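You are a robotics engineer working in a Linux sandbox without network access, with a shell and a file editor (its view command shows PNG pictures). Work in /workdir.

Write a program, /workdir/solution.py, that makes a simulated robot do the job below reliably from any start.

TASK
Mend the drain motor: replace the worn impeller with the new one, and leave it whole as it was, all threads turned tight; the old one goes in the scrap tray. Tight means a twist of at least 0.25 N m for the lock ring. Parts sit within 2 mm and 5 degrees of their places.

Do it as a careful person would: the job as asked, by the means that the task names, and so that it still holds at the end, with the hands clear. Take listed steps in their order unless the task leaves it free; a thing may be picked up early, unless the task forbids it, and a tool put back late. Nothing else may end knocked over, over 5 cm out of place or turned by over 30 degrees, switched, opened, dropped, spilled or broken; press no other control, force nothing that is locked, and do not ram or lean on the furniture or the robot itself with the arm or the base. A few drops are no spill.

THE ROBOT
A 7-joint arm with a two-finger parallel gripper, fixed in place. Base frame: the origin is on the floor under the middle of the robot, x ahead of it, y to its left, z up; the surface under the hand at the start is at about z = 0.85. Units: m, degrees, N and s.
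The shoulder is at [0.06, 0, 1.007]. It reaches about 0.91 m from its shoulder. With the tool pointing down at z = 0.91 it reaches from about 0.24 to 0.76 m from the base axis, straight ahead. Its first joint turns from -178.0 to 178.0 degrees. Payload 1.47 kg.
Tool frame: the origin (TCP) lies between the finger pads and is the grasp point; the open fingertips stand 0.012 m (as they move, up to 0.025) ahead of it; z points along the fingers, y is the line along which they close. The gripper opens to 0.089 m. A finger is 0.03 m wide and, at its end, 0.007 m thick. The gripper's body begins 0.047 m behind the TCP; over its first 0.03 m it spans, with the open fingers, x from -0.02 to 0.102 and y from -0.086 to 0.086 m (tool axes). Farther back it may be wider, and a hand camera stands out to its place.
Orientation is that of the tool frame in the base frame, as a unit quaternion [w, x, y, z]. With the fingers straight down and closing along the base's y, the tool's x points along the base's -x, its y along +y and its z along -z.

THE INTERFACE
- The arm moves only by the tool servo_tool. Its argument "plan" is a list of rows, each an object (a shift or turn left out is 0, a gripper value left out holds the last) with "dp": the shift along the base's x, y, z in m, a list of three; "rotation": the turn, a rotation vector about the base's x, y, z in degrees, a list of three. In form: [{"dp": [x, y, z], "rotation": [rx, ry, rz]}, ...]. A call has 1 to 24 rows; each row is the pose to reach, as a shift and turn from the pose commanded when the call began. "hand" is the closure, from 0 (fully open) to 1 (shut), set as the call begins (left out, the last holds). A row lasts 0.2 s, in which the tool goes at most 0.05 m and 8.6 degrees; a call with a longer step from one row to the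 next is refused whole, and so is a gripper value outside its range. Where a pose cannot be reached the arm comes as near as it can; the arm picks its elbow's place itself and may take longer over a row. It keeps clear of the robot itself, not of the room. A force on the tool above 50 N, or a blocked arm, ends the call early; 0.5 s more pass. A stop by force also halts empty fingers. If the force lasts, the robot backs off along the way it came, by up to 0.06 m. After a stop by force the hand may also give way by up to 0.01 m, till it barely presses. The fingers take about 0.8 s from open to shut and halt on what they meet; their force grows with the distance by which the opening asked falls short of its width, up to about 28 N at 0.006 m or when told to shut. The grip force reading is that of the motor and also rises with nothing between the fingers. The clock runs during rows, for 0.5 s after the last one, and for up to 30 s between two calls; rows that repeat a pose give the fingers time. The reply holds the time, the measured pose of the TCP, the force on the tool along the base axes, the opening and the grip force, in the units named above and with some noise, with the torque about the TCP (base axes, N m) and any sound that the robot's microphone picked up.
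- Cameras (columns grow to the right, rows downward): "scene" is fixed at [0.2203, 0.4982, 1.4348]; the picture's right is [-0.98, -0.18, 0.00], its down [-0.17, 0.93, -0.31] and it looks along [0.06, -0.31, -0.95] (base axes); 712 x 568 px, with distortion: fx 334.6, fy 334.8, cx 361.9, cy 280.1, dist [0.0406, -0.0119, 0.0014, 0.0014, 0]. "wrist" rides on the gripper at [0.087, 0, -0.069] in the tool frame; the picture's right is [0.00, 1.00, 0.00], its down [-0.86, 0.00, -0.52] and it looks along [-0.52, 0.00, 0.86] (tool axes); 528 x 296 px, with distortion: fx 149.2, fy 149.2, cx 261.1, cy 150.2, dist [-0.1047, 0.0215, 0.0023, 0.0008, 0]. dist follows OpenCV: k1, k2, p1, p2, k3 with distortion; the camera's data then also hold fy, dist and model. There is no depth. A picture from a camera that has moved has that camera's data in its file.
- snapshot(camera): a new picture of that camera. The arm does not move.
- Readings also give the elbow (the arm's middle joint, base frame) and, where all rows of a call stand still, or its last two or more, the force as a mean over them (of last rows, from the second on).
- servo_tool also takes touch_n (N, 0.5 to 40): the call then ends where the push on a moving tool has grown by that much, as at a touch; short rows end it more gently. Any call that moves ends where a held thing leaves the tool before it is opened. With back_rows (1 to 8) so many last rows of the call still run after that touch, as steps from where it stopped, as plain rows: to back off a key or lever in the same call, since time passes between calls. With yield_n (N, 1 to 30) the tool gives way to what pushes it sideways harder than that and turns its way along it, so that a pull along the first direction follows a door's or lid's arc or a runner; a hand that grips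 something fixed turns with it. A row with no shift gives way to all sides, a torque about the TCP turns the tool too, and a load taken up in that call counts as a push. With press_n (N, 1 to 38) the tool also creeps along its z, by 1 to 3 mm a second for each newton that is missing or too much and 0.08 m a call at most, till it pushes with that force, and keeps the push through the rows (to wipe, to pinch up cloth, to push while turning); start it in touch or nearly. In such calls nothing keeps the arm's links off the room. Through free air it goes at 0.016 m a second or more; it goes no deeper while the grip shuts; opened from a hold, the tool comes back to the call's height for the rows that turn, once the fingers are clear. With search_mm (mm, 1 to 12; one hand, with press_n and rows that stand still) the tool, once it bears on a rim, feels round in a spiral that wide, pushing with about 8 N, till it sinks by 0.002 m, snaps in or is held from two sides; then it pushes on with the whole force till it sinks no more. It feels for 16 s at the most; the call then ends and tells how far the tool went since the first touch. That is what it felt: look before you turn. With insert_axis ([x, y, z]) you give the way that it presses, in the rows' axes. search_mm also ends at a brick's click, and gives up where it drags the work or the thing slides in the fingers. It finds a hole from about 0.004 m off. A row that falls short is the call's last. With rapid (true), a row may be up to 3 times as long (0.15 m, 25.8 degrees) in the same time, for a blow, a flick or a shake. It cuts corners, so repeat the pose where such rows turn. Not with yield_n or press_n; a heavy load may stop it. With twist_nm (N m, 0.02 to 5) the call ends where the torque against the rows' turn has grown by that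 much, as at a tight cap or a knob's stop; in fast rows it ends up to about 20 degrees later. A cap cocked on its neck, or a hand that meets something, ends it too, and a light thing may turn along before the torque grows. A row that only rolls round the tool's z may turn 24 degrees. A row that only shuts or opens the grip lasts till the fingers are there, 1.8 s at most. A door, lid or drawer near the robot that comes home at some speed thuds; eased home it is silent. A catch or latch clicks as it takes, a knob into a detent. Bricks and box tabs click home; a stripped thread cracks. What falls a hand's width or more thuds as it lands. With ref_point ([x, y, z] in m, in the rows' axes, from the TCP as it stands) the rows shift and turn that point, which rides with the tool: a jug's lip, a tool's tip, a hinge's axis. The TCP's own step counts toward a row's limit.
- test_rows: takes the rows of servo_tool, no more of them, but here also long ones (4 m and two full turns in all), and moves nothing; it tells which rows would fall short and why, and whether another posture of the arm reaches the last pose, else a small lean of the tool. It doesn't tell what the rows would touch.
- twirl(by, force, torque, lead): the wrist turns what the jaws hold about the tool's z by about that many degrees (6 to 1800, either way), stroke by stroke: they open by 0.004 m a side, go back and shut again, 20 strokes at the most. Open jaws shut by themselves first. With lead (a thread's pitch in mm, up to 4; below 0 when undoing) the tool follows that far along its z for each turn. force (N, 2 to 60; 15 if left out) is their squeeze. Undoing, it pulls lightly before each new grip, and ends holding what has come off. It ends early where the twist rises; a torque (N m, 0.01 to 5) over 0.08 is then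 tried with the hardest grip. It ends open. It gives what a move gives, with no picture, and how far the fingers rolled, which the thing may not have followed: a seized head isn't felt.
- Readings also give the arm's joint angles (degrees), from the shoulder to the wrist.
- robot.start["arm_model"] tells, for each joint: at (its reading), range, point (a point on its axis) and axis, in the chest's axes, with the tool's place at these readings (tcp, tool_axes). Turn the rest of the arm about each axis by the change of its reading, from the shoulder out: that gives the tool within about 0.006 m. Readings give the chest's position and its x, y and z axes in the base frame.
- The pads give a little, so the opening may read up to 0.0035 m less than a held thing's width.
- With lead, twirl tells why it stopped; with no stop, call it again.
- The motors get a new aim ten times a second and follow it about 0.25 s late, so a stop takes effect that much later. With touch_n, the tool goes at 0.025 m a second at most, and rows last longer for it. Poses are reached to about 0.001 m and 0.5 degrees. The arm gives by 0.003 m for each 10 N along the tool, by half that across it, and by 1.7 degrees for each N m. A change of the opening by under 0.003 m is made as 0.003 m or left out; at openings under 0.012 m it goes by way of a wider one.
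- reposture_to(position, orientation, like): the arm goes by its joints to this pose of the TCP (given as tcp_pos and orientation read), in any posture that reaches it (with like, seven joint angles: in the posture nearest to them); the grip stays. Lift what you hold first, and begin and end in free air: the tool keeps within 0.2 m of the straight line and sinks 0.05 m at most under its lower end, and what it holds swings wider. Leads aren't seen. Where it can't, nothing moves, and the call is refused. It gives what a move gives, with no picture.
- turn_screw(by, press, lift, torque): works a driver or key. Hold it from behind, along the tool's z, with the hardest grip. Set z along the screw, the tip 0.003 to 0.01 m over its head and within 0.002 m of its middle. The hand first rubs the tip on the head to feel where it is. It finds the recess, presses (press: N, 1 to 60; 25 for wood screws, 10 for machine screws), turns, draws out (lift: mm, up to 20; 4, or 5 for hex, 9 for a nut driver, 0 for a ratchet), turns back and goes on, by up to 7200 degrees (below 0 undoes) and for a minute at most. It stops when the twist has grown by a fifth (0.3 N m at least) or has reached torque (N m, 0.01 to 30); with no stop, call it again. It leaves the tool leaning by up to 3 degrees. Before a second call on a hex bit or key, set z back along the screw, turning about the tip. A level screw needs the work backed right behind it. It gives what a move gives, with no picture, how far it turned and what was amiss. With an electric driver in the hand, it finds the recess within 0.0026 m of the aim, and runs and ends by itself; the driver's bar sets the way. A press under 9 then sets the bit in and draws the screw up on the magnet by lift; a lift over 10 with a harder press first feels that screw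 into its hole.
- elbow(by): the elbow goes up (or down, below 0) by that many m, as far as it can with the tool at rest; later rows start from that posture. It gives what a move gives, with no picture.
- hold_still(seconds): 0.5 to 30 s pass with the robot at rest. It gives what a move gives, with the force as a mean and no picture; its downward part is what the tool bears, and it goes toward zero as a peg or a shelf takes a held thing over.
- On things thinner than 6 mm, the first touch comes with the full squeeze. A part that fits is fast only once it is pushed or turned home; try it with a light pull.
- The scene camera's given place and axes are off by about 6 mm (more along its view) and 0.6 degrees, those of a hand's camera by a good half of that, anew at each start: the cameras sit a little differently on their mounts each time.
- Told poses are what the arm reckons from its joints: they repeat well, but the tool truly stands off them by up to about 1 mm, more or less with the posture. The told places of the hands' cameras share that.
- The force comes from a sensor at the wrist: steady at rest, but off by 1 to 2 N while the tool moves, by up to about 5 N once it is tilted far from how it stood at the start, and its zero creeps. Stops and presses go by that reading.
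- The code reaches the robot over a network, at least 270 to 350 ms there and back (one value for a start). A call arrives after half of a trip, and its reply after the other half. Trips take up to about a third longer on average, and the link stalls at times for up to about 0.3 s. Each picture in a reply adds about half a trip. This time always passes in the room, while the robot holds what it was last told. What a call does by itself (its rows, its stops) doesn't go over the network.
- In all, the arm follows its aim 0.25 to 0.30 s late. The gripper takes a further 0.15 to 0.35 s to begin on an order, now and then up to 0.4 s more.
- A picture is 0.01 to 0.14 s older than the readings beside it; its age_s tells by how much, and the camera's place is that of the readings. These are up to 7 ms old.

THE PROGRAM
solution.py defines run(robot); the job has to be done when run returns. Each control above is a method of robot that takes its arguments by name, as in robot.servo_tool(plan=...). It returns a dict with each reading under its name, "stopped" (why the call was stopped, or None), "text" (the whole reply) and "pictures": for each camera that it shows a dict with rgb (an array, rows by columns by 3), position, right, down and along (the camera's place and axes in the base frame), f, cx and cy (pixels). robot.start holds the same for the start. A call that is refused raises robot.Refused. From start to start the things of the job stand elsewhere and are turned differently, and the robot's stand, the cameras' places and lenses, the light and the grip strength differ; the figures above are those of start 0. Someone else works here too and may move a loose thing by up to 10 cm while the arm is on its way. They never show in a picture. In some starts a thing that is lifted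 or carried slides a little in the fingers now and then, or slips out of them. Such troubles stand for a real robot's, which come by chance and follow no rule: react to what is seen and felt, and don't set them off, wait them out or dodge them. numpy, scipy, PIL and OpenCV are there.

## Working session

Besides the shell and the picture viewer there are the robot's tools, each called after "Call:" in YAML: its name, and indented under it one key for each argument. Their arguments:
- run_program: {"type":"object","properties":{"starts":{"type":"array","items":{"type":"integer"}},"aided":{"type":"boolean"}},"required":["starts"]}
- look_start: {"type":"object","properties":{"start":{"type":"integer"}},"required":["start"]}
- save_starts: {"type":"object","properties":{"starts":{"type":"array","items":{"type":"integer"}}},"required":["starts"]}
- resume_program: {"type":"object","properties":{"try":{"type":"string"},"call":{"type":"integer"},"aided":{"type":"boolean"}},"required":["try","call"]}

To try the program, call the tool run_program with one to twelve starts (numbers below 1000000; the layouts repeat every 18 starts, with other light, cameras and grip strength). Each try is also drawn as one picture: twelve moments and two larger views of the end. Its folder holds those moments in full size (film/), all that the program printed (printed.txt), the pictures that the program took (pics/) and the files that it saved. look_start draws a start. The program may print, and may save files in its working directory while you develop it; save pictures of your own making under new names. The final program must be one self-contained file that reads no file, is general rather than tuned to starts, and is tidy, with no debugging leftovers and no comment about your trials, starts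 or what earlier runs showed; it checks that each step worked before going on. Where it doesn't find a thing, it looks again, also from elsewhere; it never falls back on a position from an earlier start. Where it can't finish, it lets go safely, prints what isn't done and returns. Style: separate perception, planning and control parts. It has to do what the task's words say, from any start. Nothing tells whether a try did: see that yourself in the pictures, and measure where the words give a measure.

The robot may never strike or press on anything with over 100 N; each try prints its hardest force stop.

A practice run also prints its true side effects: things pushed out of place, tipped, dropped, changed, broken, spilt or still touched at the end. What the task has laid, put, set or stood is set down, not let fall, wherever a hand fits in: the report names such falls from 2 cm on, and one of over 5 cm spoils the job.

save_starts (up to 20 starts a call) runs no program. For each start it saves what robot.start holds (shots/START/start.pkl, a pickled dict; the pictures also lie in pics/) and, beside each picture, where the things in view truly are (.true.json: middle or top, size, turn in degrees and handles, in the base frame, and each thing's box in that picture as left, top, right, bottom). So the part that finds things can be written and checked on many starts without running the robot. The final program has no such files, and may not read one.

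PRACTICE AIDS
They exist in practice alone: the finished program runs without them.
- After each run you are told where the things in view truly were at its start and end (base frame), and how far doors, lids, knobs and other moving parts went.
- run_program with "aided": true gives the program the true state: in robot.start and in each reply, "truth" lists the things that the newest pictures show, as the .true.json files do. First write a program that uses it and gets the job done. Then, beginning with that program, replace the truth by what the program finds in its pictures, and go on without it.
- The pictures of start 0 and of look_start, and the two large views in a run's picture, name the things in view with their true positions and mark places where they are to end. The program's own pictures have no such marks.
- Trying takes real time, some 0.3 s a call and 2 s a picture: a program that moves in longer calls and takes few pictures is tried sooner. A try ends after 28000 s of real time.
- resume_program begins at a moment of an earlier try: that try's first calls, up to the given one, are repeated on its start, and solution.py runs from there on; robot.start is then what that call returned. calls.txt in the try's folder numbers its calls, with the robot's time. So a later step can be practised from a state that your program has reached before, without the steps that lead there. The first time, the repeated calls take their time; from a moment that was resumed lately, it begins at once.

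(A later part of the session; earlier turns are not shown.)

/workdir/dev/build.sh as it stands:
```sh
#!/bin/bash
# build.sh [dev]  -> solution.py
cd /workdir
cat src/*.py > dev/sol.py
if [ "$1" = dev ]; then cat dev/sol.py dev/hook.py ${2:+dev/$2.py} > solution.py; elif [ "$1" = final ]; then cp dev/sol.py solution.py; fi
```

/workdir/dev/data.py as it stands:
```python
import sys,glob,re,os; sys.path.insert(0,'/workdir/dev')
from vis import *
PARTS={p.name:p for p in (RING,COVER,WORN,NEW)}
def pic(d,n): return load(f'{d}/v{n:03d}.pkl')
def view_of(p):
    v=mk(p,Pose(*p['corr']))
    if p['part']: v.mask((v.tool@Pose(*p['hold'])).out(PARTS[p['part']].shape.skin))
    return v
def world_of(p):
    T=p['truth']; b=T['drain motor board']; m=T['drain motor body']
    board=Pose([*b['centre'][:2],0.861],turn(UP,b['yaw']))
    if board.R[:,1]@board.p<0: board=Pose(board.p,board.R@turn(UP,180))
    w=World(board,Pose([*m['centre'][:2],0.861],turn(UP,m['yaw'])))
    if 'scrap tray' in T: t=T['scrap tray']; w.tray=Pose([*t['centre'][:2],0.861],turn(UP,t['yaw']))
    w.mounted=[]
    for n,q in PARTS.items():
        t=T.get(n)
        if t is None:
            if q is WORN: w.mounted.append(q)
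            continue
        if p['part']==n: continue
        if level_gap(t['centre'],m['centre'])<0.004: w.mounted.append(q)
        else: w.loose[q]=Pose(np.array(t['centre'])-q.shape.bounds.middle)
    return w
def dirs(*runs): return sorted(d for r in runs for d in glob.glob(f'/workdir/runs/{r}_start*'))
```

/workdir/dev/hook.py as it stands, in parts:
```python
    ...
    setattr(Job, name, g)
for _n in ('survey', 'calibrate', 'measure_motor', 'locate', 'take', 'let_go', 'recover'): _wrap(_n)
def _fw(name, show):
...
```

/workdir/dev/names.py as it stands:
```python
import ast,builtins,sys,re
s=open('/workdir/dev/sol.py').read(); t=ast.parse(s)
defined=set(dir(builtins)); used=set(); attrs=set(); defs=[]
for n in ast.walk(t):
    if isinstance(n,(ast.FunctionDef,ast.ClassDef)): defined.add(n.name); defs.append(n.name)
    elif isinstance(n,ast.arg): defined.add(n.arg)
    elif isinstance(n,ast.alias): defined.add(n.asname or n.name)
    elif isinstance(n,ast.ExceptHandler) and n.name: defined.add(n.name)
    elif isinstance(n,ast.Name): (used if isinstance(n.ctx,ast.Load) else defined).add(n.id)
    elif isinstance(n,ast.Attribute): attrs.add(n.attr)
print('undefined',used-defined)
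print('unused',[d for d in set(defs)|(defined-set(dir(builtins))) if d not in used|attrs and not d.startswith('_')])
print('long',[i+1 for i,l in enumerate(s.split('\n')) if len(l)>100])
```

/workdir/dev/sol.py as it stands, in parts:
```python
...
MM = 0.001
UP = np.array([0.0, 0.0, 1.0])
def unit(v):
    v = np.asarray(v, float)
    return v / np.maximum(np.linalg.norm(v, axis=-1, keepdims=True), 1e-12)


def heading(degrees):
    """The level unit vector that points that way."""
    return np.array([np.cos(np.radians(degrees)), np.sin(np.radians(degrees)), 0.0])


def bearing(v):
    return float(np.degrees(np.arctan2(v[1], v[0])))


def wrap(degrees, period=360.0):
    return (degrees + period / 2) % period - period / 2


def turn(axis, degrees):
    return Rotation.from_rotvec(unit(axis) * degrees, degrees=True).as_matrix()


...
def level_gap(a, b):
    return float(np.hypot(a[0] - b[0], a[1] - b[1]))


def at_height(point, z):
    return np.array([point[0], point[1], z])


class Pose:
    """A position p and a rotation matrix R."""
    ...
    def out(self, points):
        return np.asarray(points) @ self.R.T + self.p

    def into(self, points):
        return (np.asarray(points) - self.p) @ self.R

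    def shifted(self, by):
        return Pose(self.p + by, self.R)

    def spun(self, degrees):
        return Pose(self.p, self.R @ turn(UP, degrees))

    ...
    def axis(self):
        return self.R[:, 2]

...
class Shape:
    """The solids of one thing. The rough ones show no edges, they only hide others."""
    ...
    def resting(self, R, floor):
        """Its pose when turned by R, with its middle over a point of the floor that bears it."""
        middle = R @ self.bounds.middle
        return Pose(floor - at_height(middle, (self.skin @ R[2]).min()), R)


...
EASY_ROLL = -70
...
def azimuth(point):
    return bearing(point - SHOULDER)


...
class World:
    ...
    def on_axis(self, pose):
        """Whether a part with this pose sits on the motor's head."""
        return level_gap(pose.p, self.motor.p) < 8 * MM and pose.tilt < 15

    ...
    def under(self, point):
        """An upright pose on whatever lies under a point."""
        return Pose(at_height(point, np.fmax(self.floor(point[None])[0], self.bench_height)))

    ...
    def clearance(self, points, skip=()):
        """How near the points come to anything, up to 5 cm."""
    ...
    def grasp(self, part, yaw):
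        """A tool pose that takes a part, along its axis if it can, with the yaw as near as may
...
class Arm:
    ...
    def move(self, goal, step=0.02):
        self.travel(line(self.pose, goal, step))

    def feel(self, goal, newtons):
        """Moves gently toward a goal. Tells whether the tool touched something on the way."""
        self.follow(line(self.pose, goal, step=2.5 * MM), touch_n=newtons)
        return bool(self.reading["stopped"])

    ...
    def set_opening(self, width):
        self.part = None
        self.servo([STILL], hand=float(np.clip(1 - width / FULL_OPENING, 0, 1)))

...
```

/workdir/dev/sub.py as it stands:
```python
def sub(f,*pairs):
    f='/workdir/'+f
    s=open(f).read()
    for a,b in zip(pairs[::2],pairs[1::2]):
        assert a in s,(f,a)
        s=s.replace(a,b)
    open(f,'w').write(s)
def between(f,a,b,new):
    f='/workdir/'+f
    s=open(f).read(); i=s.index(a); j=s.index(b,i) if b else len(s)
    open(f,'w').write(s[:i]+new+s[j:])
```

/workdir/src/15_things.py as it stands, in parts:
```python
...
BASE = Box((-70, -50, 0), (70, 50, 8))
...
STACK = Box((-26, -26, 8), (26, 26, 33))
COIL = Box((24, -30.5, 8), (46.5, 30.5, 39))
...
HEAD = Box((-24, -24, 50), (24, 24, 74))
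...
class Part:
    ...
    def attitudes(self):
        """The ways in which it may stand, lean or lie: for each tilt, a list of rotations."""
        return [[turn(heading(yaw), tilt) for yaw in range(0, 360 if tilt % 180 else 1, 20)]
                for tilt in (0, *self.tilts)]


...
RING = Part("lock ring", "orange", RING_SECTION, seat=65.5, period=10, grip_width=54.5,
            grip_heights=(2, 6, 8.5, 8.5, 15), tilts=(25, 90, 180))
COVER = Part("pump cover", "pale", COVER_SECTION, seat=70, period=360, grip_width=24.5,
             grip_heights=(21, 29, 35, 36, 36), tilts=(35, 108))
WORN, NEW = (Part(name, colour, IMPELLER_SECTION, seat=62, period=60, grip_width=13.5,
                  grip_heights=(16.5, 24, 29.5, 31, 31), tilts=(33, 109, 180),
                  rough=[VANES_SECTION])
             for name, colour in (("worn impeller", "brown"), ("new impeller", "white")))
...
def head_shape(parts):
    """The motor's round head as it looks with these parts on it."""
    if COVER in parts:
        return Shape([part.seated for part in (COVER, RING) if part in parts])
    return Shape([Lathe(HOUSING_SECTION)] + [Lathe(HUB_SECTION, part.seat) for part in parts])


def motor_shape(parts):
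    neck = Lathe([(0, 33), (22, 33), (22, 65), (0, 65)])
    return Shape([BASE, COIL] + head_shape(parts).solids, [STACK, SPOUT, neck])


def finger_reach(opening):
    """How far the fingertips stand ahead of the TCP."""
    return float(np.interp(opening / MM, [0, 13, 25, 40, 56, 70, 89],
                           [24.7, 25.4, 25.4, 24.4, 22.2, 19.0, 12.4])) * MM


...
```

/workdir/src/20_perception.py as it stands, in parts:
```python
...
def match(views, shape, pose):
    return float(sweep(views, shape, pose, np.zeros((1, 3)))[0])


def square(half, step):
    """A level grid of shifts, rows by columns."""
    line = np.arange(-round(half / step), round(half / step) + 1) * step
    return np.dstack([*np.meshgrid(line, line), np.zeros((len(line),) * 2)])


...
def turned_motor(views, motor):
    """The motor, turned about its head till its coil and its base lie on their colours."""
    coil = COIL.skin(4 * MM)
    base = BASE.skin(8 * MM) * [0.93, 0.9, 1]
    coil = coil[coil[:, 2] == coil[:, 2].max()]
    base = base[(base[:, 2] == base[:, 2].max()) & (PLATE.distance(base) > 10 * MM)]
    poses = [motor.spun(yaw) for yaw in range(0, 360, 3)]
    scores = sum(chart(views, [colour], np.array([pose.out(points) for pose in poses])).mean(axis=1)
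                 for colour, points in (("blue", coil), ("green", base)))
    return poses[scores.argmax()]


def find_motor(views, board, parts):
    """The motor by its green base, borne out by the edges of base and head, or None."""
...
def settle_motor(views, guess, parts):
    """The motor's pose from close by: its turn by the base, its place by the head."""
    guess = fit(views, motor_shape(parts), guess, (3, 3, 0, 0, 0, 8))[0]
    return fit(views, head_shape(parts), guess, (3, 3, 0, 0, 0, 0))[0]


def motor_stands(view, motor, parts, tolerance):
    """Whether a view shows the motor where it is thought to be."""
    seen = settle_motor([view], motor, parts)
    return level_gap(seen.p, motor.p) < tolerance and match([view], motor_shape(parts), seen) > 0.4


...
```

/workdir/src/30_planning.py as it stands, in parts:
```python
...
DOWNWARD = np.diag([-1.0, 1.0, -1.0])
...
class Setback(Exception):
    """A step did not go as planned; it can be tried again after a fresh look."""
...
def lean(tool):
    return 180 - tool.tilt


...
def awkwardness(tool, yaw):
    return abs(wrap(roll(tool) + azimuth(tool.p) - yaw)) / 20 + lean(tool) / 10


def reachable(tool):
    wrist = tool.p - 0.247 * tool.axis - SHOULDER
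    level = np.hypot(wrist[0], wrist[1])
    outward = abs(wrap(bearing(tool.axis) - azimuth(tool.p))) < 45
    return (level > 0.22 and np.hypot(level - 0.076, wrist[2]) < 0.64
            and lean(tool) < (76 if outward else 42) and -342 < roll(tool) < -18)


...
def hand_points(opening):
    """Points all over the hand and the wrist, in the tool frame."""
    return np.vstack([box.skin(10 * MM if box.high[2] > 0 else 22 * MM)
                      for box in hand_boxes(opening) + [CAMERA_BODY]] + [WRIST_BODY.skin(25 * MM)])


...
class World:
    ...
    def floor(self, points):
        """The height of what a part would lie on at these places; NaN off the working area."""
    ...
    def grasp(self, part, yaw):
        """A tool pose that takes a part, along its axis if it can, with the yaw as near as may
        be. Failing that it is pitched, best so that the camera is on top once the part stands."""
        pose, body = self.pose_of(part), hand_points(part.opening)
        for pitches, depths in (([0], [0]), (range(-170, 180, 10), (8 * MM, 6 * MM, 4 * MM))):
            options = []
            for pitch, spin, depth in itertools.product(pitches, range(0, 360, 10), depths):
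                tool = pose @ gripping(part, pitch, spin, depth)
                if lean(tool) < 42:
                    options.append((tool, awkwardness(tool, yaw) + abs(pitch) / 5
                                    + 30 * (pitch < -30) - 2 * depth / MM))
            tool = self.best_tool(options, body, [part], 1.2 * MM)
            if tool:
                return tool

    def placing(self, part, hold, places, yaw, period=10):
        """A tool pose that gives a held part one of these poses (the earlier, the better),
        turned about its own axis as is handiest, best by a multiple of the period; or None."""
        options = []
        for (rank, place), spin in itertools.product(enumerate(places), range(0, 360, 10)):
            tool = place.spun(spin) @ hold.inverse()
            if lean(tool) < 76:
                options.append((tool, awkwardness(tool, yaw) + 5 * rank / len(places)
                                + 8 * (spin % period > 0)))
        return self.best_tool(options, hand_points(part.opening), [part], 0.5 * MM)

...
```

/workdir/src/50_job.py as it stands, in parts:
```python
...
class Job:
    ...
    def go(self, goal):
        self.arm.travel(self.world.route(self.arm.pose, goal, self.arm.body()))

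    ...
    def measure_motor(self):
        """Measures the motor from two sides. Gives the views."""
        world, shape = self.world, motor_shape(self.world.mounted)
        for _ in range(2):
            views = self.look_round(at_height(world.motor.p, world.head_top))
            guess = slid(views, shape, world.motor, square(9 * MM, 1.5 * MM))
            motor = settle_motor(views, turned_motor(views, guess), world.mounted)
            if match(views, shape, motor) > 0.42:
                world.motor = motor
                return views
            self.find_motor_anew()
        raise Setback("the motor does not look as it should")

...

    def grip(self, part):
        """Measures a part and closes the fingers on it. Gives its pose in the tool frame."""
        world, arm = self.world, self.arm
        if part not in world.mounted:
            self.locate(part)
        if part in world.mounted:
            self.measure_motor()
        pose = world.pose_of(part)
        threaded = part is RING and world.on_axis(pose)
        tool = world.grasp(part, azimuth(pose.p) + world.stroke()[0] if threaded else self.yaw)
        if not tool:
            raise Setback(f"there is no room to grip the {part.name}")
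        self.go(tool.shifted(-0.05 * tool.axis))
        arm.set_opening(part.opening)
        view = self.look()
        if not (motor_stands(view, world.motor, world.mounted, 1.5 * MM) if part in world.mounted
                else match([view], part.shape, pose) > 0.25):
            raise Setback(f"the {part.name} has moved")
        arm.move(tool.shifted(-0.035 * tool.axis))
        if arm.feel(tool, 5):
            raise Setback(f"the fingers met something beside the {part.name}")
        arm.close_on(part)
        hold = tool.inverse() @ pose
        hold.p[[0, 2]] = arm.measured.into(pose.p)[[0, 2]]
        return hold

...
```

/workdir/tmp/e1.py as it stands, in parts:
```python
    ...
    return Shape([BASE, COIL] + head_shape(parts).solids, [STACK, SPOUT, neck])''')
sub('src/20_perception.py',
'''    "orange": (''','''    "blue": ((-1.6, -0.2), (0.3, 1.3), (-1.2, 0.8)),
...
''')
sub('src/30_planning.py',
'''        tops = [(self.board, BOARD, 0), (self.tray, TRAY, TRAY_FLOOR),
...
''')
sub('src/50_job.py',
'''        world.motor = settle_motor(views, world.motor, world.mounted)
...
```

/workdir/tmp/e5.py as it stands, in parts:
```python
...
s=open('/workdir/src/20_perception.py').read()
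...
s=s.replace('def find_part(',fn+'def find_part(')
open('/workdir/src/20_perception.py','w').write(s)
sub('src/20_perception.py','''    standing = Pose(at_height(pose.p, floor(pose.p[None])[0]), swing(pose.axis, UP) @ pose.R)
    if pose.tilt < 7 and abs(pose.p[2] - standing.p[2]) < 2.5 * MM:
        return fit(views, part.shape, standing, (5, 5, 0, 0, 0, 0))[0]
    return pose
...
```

```bash
cd /workdir && cat > tmp/e2.py <<'E'
import sys; sys.path.insert(0,'/workdir/dev')
from sub import *
sub('src/20_perception.py',
'''    return poses[scores.argmax()]


def find_motor''','''    shape = Shape([BASE, COIL], [STACK, HEAD])
    return max((poses[scores.argmax()].spun(yaw) for yaw in range(-10, 11, 2)),
               key=lambda pose: match(views, shape, pose))


def find_motor''',
'''    return level_gap(seen.p, motor.p) < tolerance and match([view], motor_shape(parts), seen) > 0.4''',
'''    return level_gap(seen.p, motor.p) < tolerance and match([view], head_shape(parts), seen) > 0.35''')
sub('src/50_job.py',
'''            if match(views, shape, motor) > 0.42:''','''            if match(views, head_shape(world.mounted), motor) > 0.38:''')
E
python tmp/e2.py && dev/build.sh && cat > tmp/m7.py <<'E'
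import sys; sys.path.insert(0,'/workdir/dev')
from data import *
# how do displaced motors score?
R={}
rng=np.random.default_rng(0)
for d in dirs('019'):
    corr=Pose(*pic(d,12)['corr'])
    for n in range(12,54):
        try: p=pic(d,n)
        except: break
        w=world_of(p); v=view_of(p)
        if not(np.linalg.norm(v.camera.p-w.motor.p)<0.28 and level_gap(p['tcp'],w.motor.p)<0.045): continue
        if NEW in w.mounted and WORN in w.mounted: w.mounted.remove(WORN)
        m=settle_motor([v],w.motor,w.mounted)
        if match([v],head_shape(w.mounted),m)<0.35: print('low',d[-7:],n,p['part'],[q.name for q in w.mounted]); continue
        e=wrap(bearing(turned_motor([v],m.spun(50)).R[:,0])-bearing(m.R[:,0]),180)
        for off in (2,4,7,12,30):
            g=m.shifted(off*MM*heading(rng.uniform(0,360))); s=settle_motor([v],g,w.mounted)
            R.setdefault(off,[]).append((motor_stands(v,g,w.mounted,0.8*MM),motor_stands(v,g,w.mounted,1.5*MM),match([v],head_shape(w.mounted),s) if level_gap(s.p,m.p)>MM else 0,abs(e)))
for k,r in R.items(): r=np.array(r,float); print(k,len(r),r[:,:2].sum(0),np.percentile(r[:,2],[50,95,100]),r[:,3].max())
E
python tmp/m7.py > tmp/m7.out &
cd /workdir && cat > tmp/g1.py <<'E'
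import sys; sys.path.insert(0,'/workdir/dev')
from data import *
rng=np.random.default_rng(1)
for d,n,q in (('020_start3',54,None),('020_start7',36,None)):
    print(re.findall(r'locate.*',open(f'runs/{d}/log.txt').read())[-1])
tot={}
for d in dirs('019')[:4]:
    w=world_of(pic(d,12)); w.loose={}; yaw=azimuth(w.motor.p)+EASY_ROLL
    for part,mounted in ((NEW,[]),(COVER,[NEW]),(RING,[NEW,COVER])):
        w.mounted=mounted
        for g,group in enumerate(part.attitudes()):
            k=0
            while k<8:
                spot=w.under(w.motor.out([rng.uniform(-.1,.1),rng.uniform(-.08,.08),0])).p
                pose=part.shape.resting(group[rng.integers(len(group))],spot)
                if w.clearance(pose.out(part.shape.skin)+0.3*MM*UP,[part])<0 or w.on_axis(pose): continue
                k+=1; w.loose={part:pose}
                ok=w.grasp(part,yaw) is not None
                tot.setdefault((part.name,round(pose.tilt)),[]).append(ok)
                if not ok: print(part.name,round(pose.tilt),np.round(w.motor.into(pose.out(part.shape.bounds.middle))/MM),np.round(pose.axis@w.motor.R,1))
                w.loose={}
for k,v in tot.items(): print(k,sum(v),len(v))
E
python tmp/g1.py; wait; cat tmp/m7.out
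```

```text
locate ['new impeller'] new impel [ 0.3 -0.4 -0.9] tilt 115/115 j[52, 0, 5, 123, 0, 57, -20]
locate ['new impeller'] new impel [ 0.7 -0.4  0.9] tilt 1/0 j[60, 5, -8, 111, 1, 64, -51]
new impeller 109 [-85. -39.  14.] [ 0.2 -0.9 -0.3]
new impeller 109 [68. 36. 22.] [-0.9  0.3 -0.3]
new impeller 109 [-78. -47.  13.] [-0.2  0.9 -0.3]
new impeller 109 [58. 41. 22.] [-0.7 -0.6 -0.3]
new impeller 109 [  0. -68.  14.] [-0.9 -0.3 -0.3]
new impeller 180 [ -2. -46.  24.] [ 0. -0. -1.]
new impeller 180 [ 69. -60.  16.] [ 0. -0. -1.]
new impeller 180 [ 47. -50.  24.] [ 0. -0. -1.]
new impeller 180 [-22. -43.  24.] [ 0. -0. -1.]
new impeller 180 [95. 20. 16.] [ 0. -0. -1.]
new impeller 180 [ 88. -48.  16.] [ 0. -0. -1.]
new impeller 180 [  1. -77.  16.] [ 0. -0. -1.]
pump cover 108 [-68.  -9.  26.] [ 0.7  0.6 -0.3]
pump cover 108 [-61.  -4.  26.] [ 0.5 -0.8 -0.3]
pump cover 108 [92. 23. 18.] [ 0.5 -0.8 -0.3]
pump cover 108 [-66.  18.  26.] [ 0.2  0.9 -0.3]
lock ring 180 [-70.  41.  16.] [ 0. -0. -1.]
lock ring 180 [-100.   30.    8.] [ 0. -0. -1.]
lock ring 180 [-99.  26.   8.] [ 0. -0. -1.]
new impeller 33 [-56.  -4.  30.] [-0.1  0.5  0.8]
new impeller 109 [-68. -77.  13.] [ 0.9  0.3 -0.3]
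new impeller 109 [ 3. 79. 13.] [-0.4  0.8 -0.3]
new impeller 109 [89. 55. 14.] [-0.8 -0.6 -0.3]
new impeller 109 [82. 66. 14.] [-0.9  0.  -0.3]
new impeller 180 [ 54. -61.  16.] [ 0. -0. -1.]
new impeller 180 [-83. -71.  16.] [ 0. -0. -1.]
new impeller 180 [-94. -63.  16.] [ 0. -0. -1.]
new impeller 180 [-49. -72.  16.] [ 0. -0. -1.]
new impeller 180 [ -9. -79.  16.] [ 0. -0. -1.]
new impeller 180 [  4. -60.  16.] [ 0. -0. -1.]
new impeller 180 [-99.  47.  16.] [ 0. -0. -1.]
new impeller 180 [ 32. -71.  16.] [ 0. -0. -1.]
lock ring 90 [-16.  78.  28.] [-0.5 -0.8 -0. ]
new impeller 109 [-39.  49.  22.] [-0.  -0.9 -0.3]
new impeller 109 [-72. -56.  13.] [ 0.9 -0.2 -0.3]
new impeller 109 [33. 76. 14.] [ 0.6 -0.8 -0.3]
new impeller 109 [-84. -12.  14.] [ 0.3 -0.9 -0.3]
new impeller 180 [44.  9. 55.] [ 0. -0. -1.]
new impeller 180 [-66.  71.  16.] [ 0. -0. -1.]
new impeller 180 [ 31. -75.  16.] [ 0. -0. -1.]
new impeller 180 [-84. -34.  16.] [ 0. -0. -1.]
new impeller 180 [-36. -43.  24.] [ 0. -0. -1.]
new impeller 180 [ 90. -59.  16.] [ 0. -0. -1.]
new impeller 180 [  1. -44.  24.] [ 0. -0. -1.]
new impeller 180 [-8. 79. 16.] [ 0. -0. -1.]
pump cover 108 [64. 76. 18.] [ 0.8  0.4 -0.3]
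lock ring 0 [83. 73.  8.] [0. 0. 1.]
lock ring 0 [86. 74.  8.] [0. 0. 1.]
lock ring 25 [55. 80. 19.] [ 0.4 -0.2  0.9]
new impeller 109 [50. 77. 14.] [-0.9 -0.  -0.3]
new impeller 109 [-53. -65.  14.] [-0.5  0.8 -0.3]
new impeller 109 [54. 43. 22.] [-0.9 -0.3 -0.3]
new impeller 109 [92. -7. 14.] [-0.5  0.8 -0.3]
new impeller 180 [ 68. -76.  16.] [ 0. -0. -1.]
new impeller 180 [-80.   0.  16.] [ 0. -0. -1.]
new impeller 180 [-88. -49.  16.] [ 0. -0. -1.]
new impeller 180 [75. 80. 16.] [ 0. -0. -1.]
new impeller 180 [ 99. -35.  16.] [ 0. -0. -1.]
new impeller 180 [ 80. -77.  16.] [ 0. -0. -1.]
new impeller 180 [-56.  65.  16.] [ 0. -0. -1.]
new impeller 180 [  2. -47.  24.] [ 0. -0. -1.]
pump cover 35 [-60.   2.  36.] [0.1 0.6 0.8]
pump cover 108 [-65.   1.  26.] [-0.5 -0.8 -0.3]
lock ring 25 [45. 66. 19.] [0.3 0.3 0.9]
('new impeller', 0) 32 32
('new impeller', 33) 31 32
('new impeller', 109) 15 32
('new impeller', 180) 1 32
('pump cover', 0) 32 32
('pump cover', 35) 31 32
('pump cover', 108) 26 32
('lock ring', 0) 30 32
('lock ring', 25) 30 32
('lock ring', 90) 31 32
('lock ring', 180) 29 32
low start12 22 pump cover ['worn impeller']
low start13 22 pump cover ['worn impeller']
low start14 20 pump cover ['worn impeller']
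low start20 15 lock ring ['pump cover', 'worn impeller']
low start20 20 pump cover ['worn impeller']
low start20 26 worn impeller []
low start21 15 lock ring ['pump cover', 'worn impeller']
low start21 20 pump cover ['worn impeller']
low start23 15 lock ring ['pump cover', 'worn impeller']
low start23 20 pump cover ['worn impeller']
2 122 [0. 0.] [0. 0. 0.] 3.0000000000000284
4 122 [1. 2.] [0.   0.2  0.47] 3.0000000000000284
7 122 [0. 0.] [0.09 0.43 0.53] 3.0000000000000284
12 122 [0. 0.] [0.09 0.24 0.3 ] 3.0000000000000284
30 122 [0. 0.] [-0.    0.13  0.17] 3.0000000000000284
```

```bash
cd /workdir && cat > tmp/e3.py <<'E'
import sys; sys.path.insert(0,'/workdir/dev')
from sub import *
sub('src/30_planning.py',
'''    def placing(self, part''','''    def escapes(self, part):
        """Level shifts that a loose part has room for, those that lead into the open first."""
        pose = self.loose[part]
        skin, above = pose.out(part.shape.skin) + 3 * MM * UP, at_height(pose.p, self.head_top)
        ways = [way for way in (0.045 * heading(angle) for angle in range(0, 360, 20))
                if np.isfinite(self.floor((pose.p + way)[None])[0])
                and all(self.clearance(skin + s * way, [part]) > -MM for s in (0.2, 0.5, 1))]
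        return sorted(ways, key=lambda way: -self.clearance((above + way)[None], [part])
                      - 0.3 * level_gap(above + way, self.motor.p))

    def pushing(self, part, yaw):
        """A pose of the shut hand beside a loose part and a shift that pushes it out, or None."""
        pose, body = self.loose[part], hand_points(0)
        tip = at_height(pose.out(part.shape.bounds.middle),
                        pose.out(part.shape.skin)[:, 2].min() + 6 * MM)
        leans = [np.eye(3)] + [turn(heading(side), 25) for side in range(0, 360, 90)]
        for way in self.escapes(part):
            options = []
            for tipped, spin, back in itertools.product(leans, range(0, 360, 30), range(20, 50, 6)):
                R = tipped @ turn(UP, bearing(way) + spin) @ DOWNWARD
                tool = Pose(tip - back * MM * unit(way) - finger_reach(0) * R[:, 2], R)
                options.append((tool, awkwardness(tool, yaw) + back + 15 * abs(R[:, 0] @ unit(way))))
            for tool, _ in sorted(options, key=lambda option: option[1]):
                if (reachable(tool) and self.clearance(tool.out(body)) > 1.5 * MM
                        and self.clearance(tool.out(body) - 0.02 * tool.axis) > 1.5 * MM
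                        and all(self.clearance(tool.out(body) + s * way, [part]) > MM
                                for s in (0.5, 1))):
                    return tool, way

    def placing(self, part''')
sub('src/50_job.py',
'''        if not tool:
            raise Setback(f"there is no room to grip the {part.name}")
''','''        if not tool:
            if part in world.loose and not world.on_axis(pose):
                self.push_out(part)
            raise Setback(f"there was no room to grip the {part.name}")
''',
'''    def grip(self, part):''','''    def push_out(self, part):
        """Pushes a part gently out of a tight place with the shut fingers."""
        world, arm = self.world, self.arm
        push = world.pushing(part, self.yaw)
        if push:
            tool, way = push
            self.go(tool.shifted(-0.06 * tool.axis))
            arm.set_opening(0)
            arm.move(tool.shifted(-0.04 * tool.axis))
            if not arm.feel(tool, 4):
                arm.feel(tool.shifted(way), 4)
                world.loose[part] = world.loose[part].shifted(0.8 * (arm.pose.p - tool.p))
            arm.move(arm.pose.shifted(-0.04 * tool.axis), step=0.01)

    def grip(self, part):''')
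E
python tmp/e3.py && dev/build.sh && cat > tmp/g2.py <<'E'
import sys; sys.path.insert(0,'/workdir/dev')
from data import *
rng=np.random.default_rng(int(sys.argv[1]))
tot={}
for d in dirs('019')[int(sys.argv[1])::2]:
    w=world_of(pic(d,12)); w.loose={}; yaw=azimuth(w.motor.p)+EASY_ROLL
    for part,mounted in ((NEW,[]),(COVER,[NEW]),(RING,[NEW,COVER])):
        w.mounted=mounted
        for g,group in enumerate(part.attitudes()):
            k=0
            while k<(12 if part is NEW and g==2 else 4):
                spot=w.under(w.motor.out([rng.uniform(-.1,.1),rng.uniform(-.08,.08),0])).p
                pose=part.shape.resting(group[rng.integers(len(group))],spot)
                if w.clearance(pose.out(part.shape.skin)+0.3*MM*UP,[part])<0 or w.on_axis(pose): continue
                k+=1; w.loose={part:pose}
                if w.grasp(part,yaw) is None:
                    t=time.time(); r=w.pushing(part,yaw)
                    ok=None
                    if r:
                        w.loose={part:part.shape.resting(pose.R,w.under(spot+0.85*r[1]).p)}; ok=w.grasp(part,yaw) is not None
                    print(part.name,round(pose.tilt),np.round(w.motor.into(pose.out(part.shape.bounds.middle))/MM),r and (np.round(r[1]@w.motor.R/MM),round(lean(r[0]))),ok,round(time.time()-t,1))
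                w.loose={}
E
python tmp/g2.py 0 > tmp/o0 & cd /workdir; python tmp/g2.py 1 > tmp/o1; wait; cat tmp/o0 tmp/o1 | sort
```

```text
lock ring 180 [-6. 79.  8.] None None 0.3
lock ring 180 [-99.  35.   8.] None None 1.2
lock ring 180 [98. 40.  8.] None None 1.3
lock ring 25 [-55.  44.  27.] None None 1.3
lock ring 25 [-69.  34.  27.] None None 1.6
lock ring 90 [ 8. 75. 28.] (array([44., -7.,  0.]), 0) False 0.7
lock ring 90 [92. 17. 28.] (array([ 15., -42.,   0.]), 0) True 0.6
new impeller 0 [ 3. 47. 23.] None None 2.9
new impeller 0 [15. 47. 23.] None None 2.6
new impeller 109 [ -0. -48.  22.] (array([45., -2.,  0.]), 0) False 2.6
new impeller 109 [ 16. -67.  13.] (array([-45.,   4.,   0.]), 25) False 3.4
new impeller 109 [ 29. -48.  22.] (array([45., -2.,  0.]), 0) False 1.9
new impeller 109 [ 34. -48.  21.] (array([44.,  8.,  0.]), 25) False 2.8
new impeller 109 [ 46. -71.  13.] (array([45., -4.,  0.]), 0) False 2.0
new impeller 109 [ 59. -43.  22.] (array([44.,  8.,  0.]), 25) False 1.6
new impeller 109 [ 6. 46. 21.] (array([-44.,  -8.,   0.]), 0) False 0.6
new impeller 109 [ 60. -45.  22.] (array([43., 12.,  0.]), 0) False 1.8
new impeller 109 [ 64. -49.  21.] (array([44.,  9.,  0.]), 0) True 1.8
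new impeller 109 [ 65. -67.  14.] (array([45., -4.,  0.]), 0) True 1.3
new impeller 109 [ 71. -68.  13.] (array([45., -4.,  0.]), 25) True 1.6
new impeller 109 [ 73. -68.  14.] (array([45., -4.,  0.]), 25) True 1.3
new impeller 109 [ 88. -22.  14.] (array([  0., -45.,   0.]), 0) False 1.6
new impeller 109 [-1. 48. 21.] None None 0.8
new impeller 109 [-21.  46.  21.] (array([-43., -13.,   0.]), 0) True 2.4
new impeller 109 [-25. -42.  21.] (array([-44.,   9.,   0.]), 25) False 2.4
new impeller 109 [-32.  75.  13.] (array([45., -4.,  0.]), 0) False 0.8
new impeller 109 [-40. -18.  24.] None None 1.9
new impeller 109 [-43. -30.  21.] (array([-44.,  10.,   0.]), 25) False 2.3
new impeller 109 [-48. -40.  21.] (array([-45.,   2.,   0.]), 25) False 1.7
new impeller 109 [-51. -33.  22.] (array([-39.,  22.,   0.]), 25) False 2.3
new impeller 109 [-59.  -8.  21.] None None 3.7
new impeller 109 [-60.  10.  22.] (array([10., 44.,  0.]), 25) False 2.2
new impeller 109 [-70.  -8.  21.] (array([-15., -42.,   0.]), 25) False 2.1
new impeller 109 [-70.  51.  14.] None None 0.2
new impeller 109 [-71.  58.  14.] (array([-44.,  -9.,   0.]), 0) True 1.2
new impeller 109 [-75.  56.  14.] (array([-36., -27.,   0.]), 0) True 1.9
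new impeller 109 [-82.  13.  14.] None None 2.0
new impeller 109 [-90. -44.  13.] (array([-38.,  24.,   0.]), 25) True 1.8
new impeller 109 [-91.  59.  14.] (array([-44.,  -9.,   0.]), 0) True 1.2
new impeller 109 [-93.  50.  13.] None None 1.0
new impeller 109 [-95.  28.  13.] (array([-18., -41.,   0.]), 0) False 1.2
new impeller 109 [26. 50. 22.] (array([45.,  5.,  0.]), 0) False 0.9
new impeller 109 [30. 71. 13.] (array([-44.,   7.,   0.]), 0) False 0.9
new impeller 109 [46. 11. 52.] (array([ 33., -31.,   0.]), 0) False 1.6
new impeller 109 [61. 74. 14.] (array([45.,  5.,  0.]), 0) True 0.9
new impeller 109 [75. 60. 14.] None None 0.7
new impeller 109 [87. -9. 14.] (array([-1., 45.,  0.]), 0) False 2.6
new impeller 109 [88. 48. 14.] (array([ 33., -31.,   0.]), 0) True 1.4
new impeller 109 [91. 35. 13.] (array([10., 44.,  0.]), 0) False 2.3
new impeller 109 [93. 10. 14.] (array([ 15., -42.,   0.]), 0) False 1.0
new impeller 180 [ 18. -47.  24.] (array([45., -2.,  0.]), 25) False 3.2
new impeller 180 [ 55. -49.  24.] (array([45., -2.,  0.]), 25) False 2.0
new impeller 180 [ 82. -73.  16.] (array([44., -8.,  0.]), 0) False 1.8
new impeller 180 [ 91. -16.  16.] (array([  4., -45.,   0.]), 0) False 2.6
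new impeller 180 [-27.  61.  16.] None None 1.1
new impeller 180 [-42.  14.  26.] None None 1.8
new impeller 180 [-53.  48.  24.] (array([-44.,  -9.,   0.]), 0) False 2.5
new impeller 180 [-55. -60.  16.] None None 2.9
new impeller 180 [-68. -77.  16.] (array([-43., -12.,   0.]), 0) False 1.9
new impeller 180 [-80.   4.  16.] None None 2.6
new impeller 180 [-82.  66.  16.] (array([-45.,   2.,   0.]), 0) False 2.1
new impeller 180 [-85.  -2.  16.] None None 2.1
new impeller 180 [-91.  51.  16.] (array([-1., 45.,  0.]), 0) False 2.2
new impeller 180 [-92. -62.  16.] (array([-44.,   9.,   0.]), 0) False 2.0
new impeller 180 [11. 50. 24.] (array([-44.,  -8.,   0.]), 0) False 1.6
new impeller 180 [19. 67. 16.] (array([-45.,  -5.,   0.]), 0) False 2.1
new impeller 180 [33. 64. 16.] None None 0.7
new impeller 180 [33. 68. 16.] (array([44., -7.,  0.]), 0) False 1.0
new impeller 180 [58. 41. 24.] (array([ 38., -25.,   0.]), 0) False 2.2
new impeller 180 [85. 56. 16.] None None 1.7
new impeller 180 [94. -9. 16.] (array([ 14., -43.,   0.]), 0) False 2.6
new impeller 180 [94. 34. 16.] (array([ 16., -42.,   0.]), 0) False 2.3
new impeller 180 [94. 44. 16.] (array([ 38., -25.,   0.]), 0) False 2.2
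new impeller 180 [98. 67. 16.] (array([45., -2.,  0.]), 0) False 1.1
pump cover 108 [ 59. -44.  26.] (array([-15., -42.,   0.]), 25) True 2.2
pump cover 108 [-100.   39.   18.] None None 1.5
pump cover 108 [-45.  29.  26.] None None 2.3
pump cover 108 [68. 39. 26.] (array([ 39., -22.,   0.]), 0) True 1.5
pump cover 108 [95.  1. 18.] (array([-0., 45.,  0.]), 0) True 1.3
```

```bash
cd /workdir && cat > tmp/e4.py <<'E'
import sys; sys.path.insert(0,'/workdir/dev')
from sub import *
between('src/30_planning.py','    def escapes(self','    def placing(self',
'''    def crowding(self, point):
        """How much the motor, the leaflet and steps in the floor hem a place in; 0 if not at all."""
        round_it = self.floor(point + square(0.04, 0.01).reshape(-1, 3))
        return (np.mean(round_it != self.under(point).p[2])
                + 10 * max(0, 0.13 - level_gap(point, self.motor.p))
                + 10 * max(0, self.board.into(point)[1] - 0.02))

    def escapes(self, part):
        """Level shifts that a loose part has room for, those that lead into the open first."""
        pose = self.loose[part]
        skin, middle = pose.out(part.shape.skin) + 3 * MM * UP, pose.out(part.shape.bounds.middle)
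        ways = [length * heading(angle) for angle in range(0, 360, 20) for length in (0.04, 0.06, 0.09)]
        for way in sorted(ways, key=lambda way: self.crowding(middle + way) + 2 * np.linalg.norm(way)):
            if self.crowding(middle + way) < self.crowding(middle) and all(
                    self.clearance(skin + s * way, [part]) > -MM for s in (0.1, 0.25, 0.5, 0.75, 1)):
                yield way

    def pushing(self, part, yaw):
        """A pose of the shut hand beside a loose part and a shift that pushes it out, or None."""
        pose, body = self.loose[part], hand_points(0)
        foot = at_height(pose.out(part.shape.bounds.middle), pose.out(part.shape.skin)[:, 2].min())
        leans = [np.eye(3)] + [turn(heading(side), 25) for side in range(0, 360, 90)]
        for way in self.escapes(part):
            options = []
            for tipped, spin, back, height in itertools.product(leans, range(0, 360, 30),
                                                                (22, 28, 35, 44), (6, 13)):
                R = tipped @ turn(UP, bearing(way) + spin) @ DOWNWARD
                tool = Pose(foot + (height * UP - back * unit(way)) * MM - finger_reach(0) * R[:, 2], R)
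                options.append((awkwardness(tool, yaw) + back + 2 * height
                                + 15 * abs(R[:, 0] @ unit(way)), tool))
            for _, tool in sorted(options, key=lambda option: option[0]):
                if (reachable(tool) and self.clearance(tool.out(body)) > 1.5 * MM
                        and self.clearance(tool.out(body) - 0.02 * tool.axis) > 1.5 * MM
                        and all(self.clearance(tool.out(body) + s * way, [part]) > MM
                                for s in (0.25, 0.5, 0.75, 1))):
                    return tool, way

''')
sub('src/30_planning.py','(8 * MM, 6 * MM, 4 * MM)','np.array([8, 6, 4, 2]) * MM')
E
python tmp/e4.py && dev/build.sh; python tmp/g2.py 0 > tmp/o0 & cd /workdir; python tmp/g2.py 1 > tmp/o1; wait; cat tmp/o0 tmp/o1 | sort | grep -v 'impeller 180' | sed 's/array//'
```

```text
lock ring 180 [-6. 79.  8.] (([-89.,  14.,   0.]), 0) True 0.7
lock ring 180 [-99.  35.   8.] (([-39.,  -7.,   0.]), 0) True 5.7
lock ring 180 [98. 40.  8.] (([40., -3.,  0.]), 0) True 5.3
lock ring 25 [-55.  44.  27.] None None 5.7
lock ring 25 [-69.  34.  27.] None None 7.1
lock ring 90 [ 8. 75. 28.] (([-89.,  14.,   0.]), 0) True 0.6
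lock ring 90 [92. 17. 28.] (([ 31., -85.,   0.]), 0) True 0.5
new impeller 0 [ 3. 47. 23.] (([-88., -17.,   0.]), 0) True 1.0
new impeller 0 [15. 47. 23.] (([-90.,   5.,   0.]), 0) True 0.4
new impeller 109 [ 16. -67.  13.] (([90., -8.,  0.]), 0) True 0.6
new impeller 109 [ 29. -48.  22.] (([90., -5.,  0.]), 0) True 1.4
new impeller 109 [ 34. -48.  21.] (([ 89., -16.,   0.]), 25) True 0.5
new impeller 109 [ 46. -71.  13.] (([60., -5.,  0.]), 0) True 0.5
new impeller 109 [ 59. -43.  22.] (([59., 10.,  0.]), 25) True 2.1
new impeller 109 [ 6. 46. 21.] (([-89., -16.,   0.]), 0) True 1.3
new impeller 109 [ 64. -49.  21.] (([59., -9.,  0.]), 25) True 0.5
new impeller 109 [ 88. -22.  14.] (([ 14., -38.,   0.]), 0) True 2.1
new impeller 109 [-1. 48. 21.] (([89., 13.,  0.]), 0) False 1.0
new impeller 109 [-21.  46.  21.] (([-86., -26.,   0.]), 0) False 1.3
new impeller 109 [-25. -42.  21.] (([-89., -13.,   0.]), 25) True 0.9
new impeller 109 [-32.  75.  13.] (([-90.,   8.,   0.]), 0) False 0.9
new impeller 109 [-40. -18.  24.] None None 10.1
new impeller 109 [-43. -30.  21.] (([-88.,  20.,   0.]), 25) True 1.9
new impeller 109 [-48. -40.  21.] (([-83.,  35.,   0.]), 25) True 1.3
new impeller 109 [-59.  -8.  21.] None None 15.0
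new impeller 109 [-60.  10.  22.] (([-49., -75.,   0.]), 25) True 8.7
new impeller 109 [-70.  -8.  21.] (([-31., -85.,   0.]), 25) True 3.2
new impeller 109 [-70.  51.  14.] (([-53., -27.,   0.]), 0) True 0.6
new impeller 109 [-75.  56.  14.] (([-60.,   3.,   0.]), 0) True 0.6
new impeller 109 [-82.  13.  14.] (([-52., -30.,   0.]), 0) True 0.6
new impeller 109 [-93.  50.  13.] (([-59.,  -8.,   0.]), 0) True 4.2
new impeller 109 [-95.  28.  13.] (([-61., -66.,   0.]), 0) True 0.6
new impeller 109 [26. 50. 22.] (([89., 11.,  0.]), 0) True 0.5
new impeller 109 [30. 71. 13.] (([-89.,  14.,   0.]), 0) True 0.8
new impeller 109 [46. 11. 52.] (([ 66., -61.,   0.]), 0) True 1.8
new impeller 109 [61. 74. 14.] (([ 58., -13.,   0.]), 0) True 0.5
new impeller 109 [88. 48. 14.] (([ 44., -41.,   0.]), 0) True 0.7
new impeller 109 [91. 35. 13.] (([ 37., -16.,   0.]), 0) True 0.7
new impeller 109 [93. 10. 14.] (([ 21., -56.,   0.]), 0) True 0.5
pump cover 108 [ 59. -44.  26.] (([59., 10.,  0.]), 25) True 2.0
pump cover 108 [-100.   39.   18.] (([-59., -10.,   0.]), 0) True 5.6
pump cover 108 [-45.  29.  26.] None None 8.8
pump cover 108 [68. 39. 26.] (([ 59., -68.,   0.]), 0) True 0.4
pump cover 108 [95.  1. 18.] (([ 21., -56.,   0.]), 0) True 0.6
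```

```bash
cd /workdir && sed -i "s/'take', 'let_go', 'recover')/'take', 'let_go', 'recover', 'push_out')/" dev/hook.py && python dev/names.py; dev/build.sh dev drops
```

```text
undefined set()
unused []
long [419, 804, 883, 941, 966, 1024, 1034, 1035, 1037, 1050]
```

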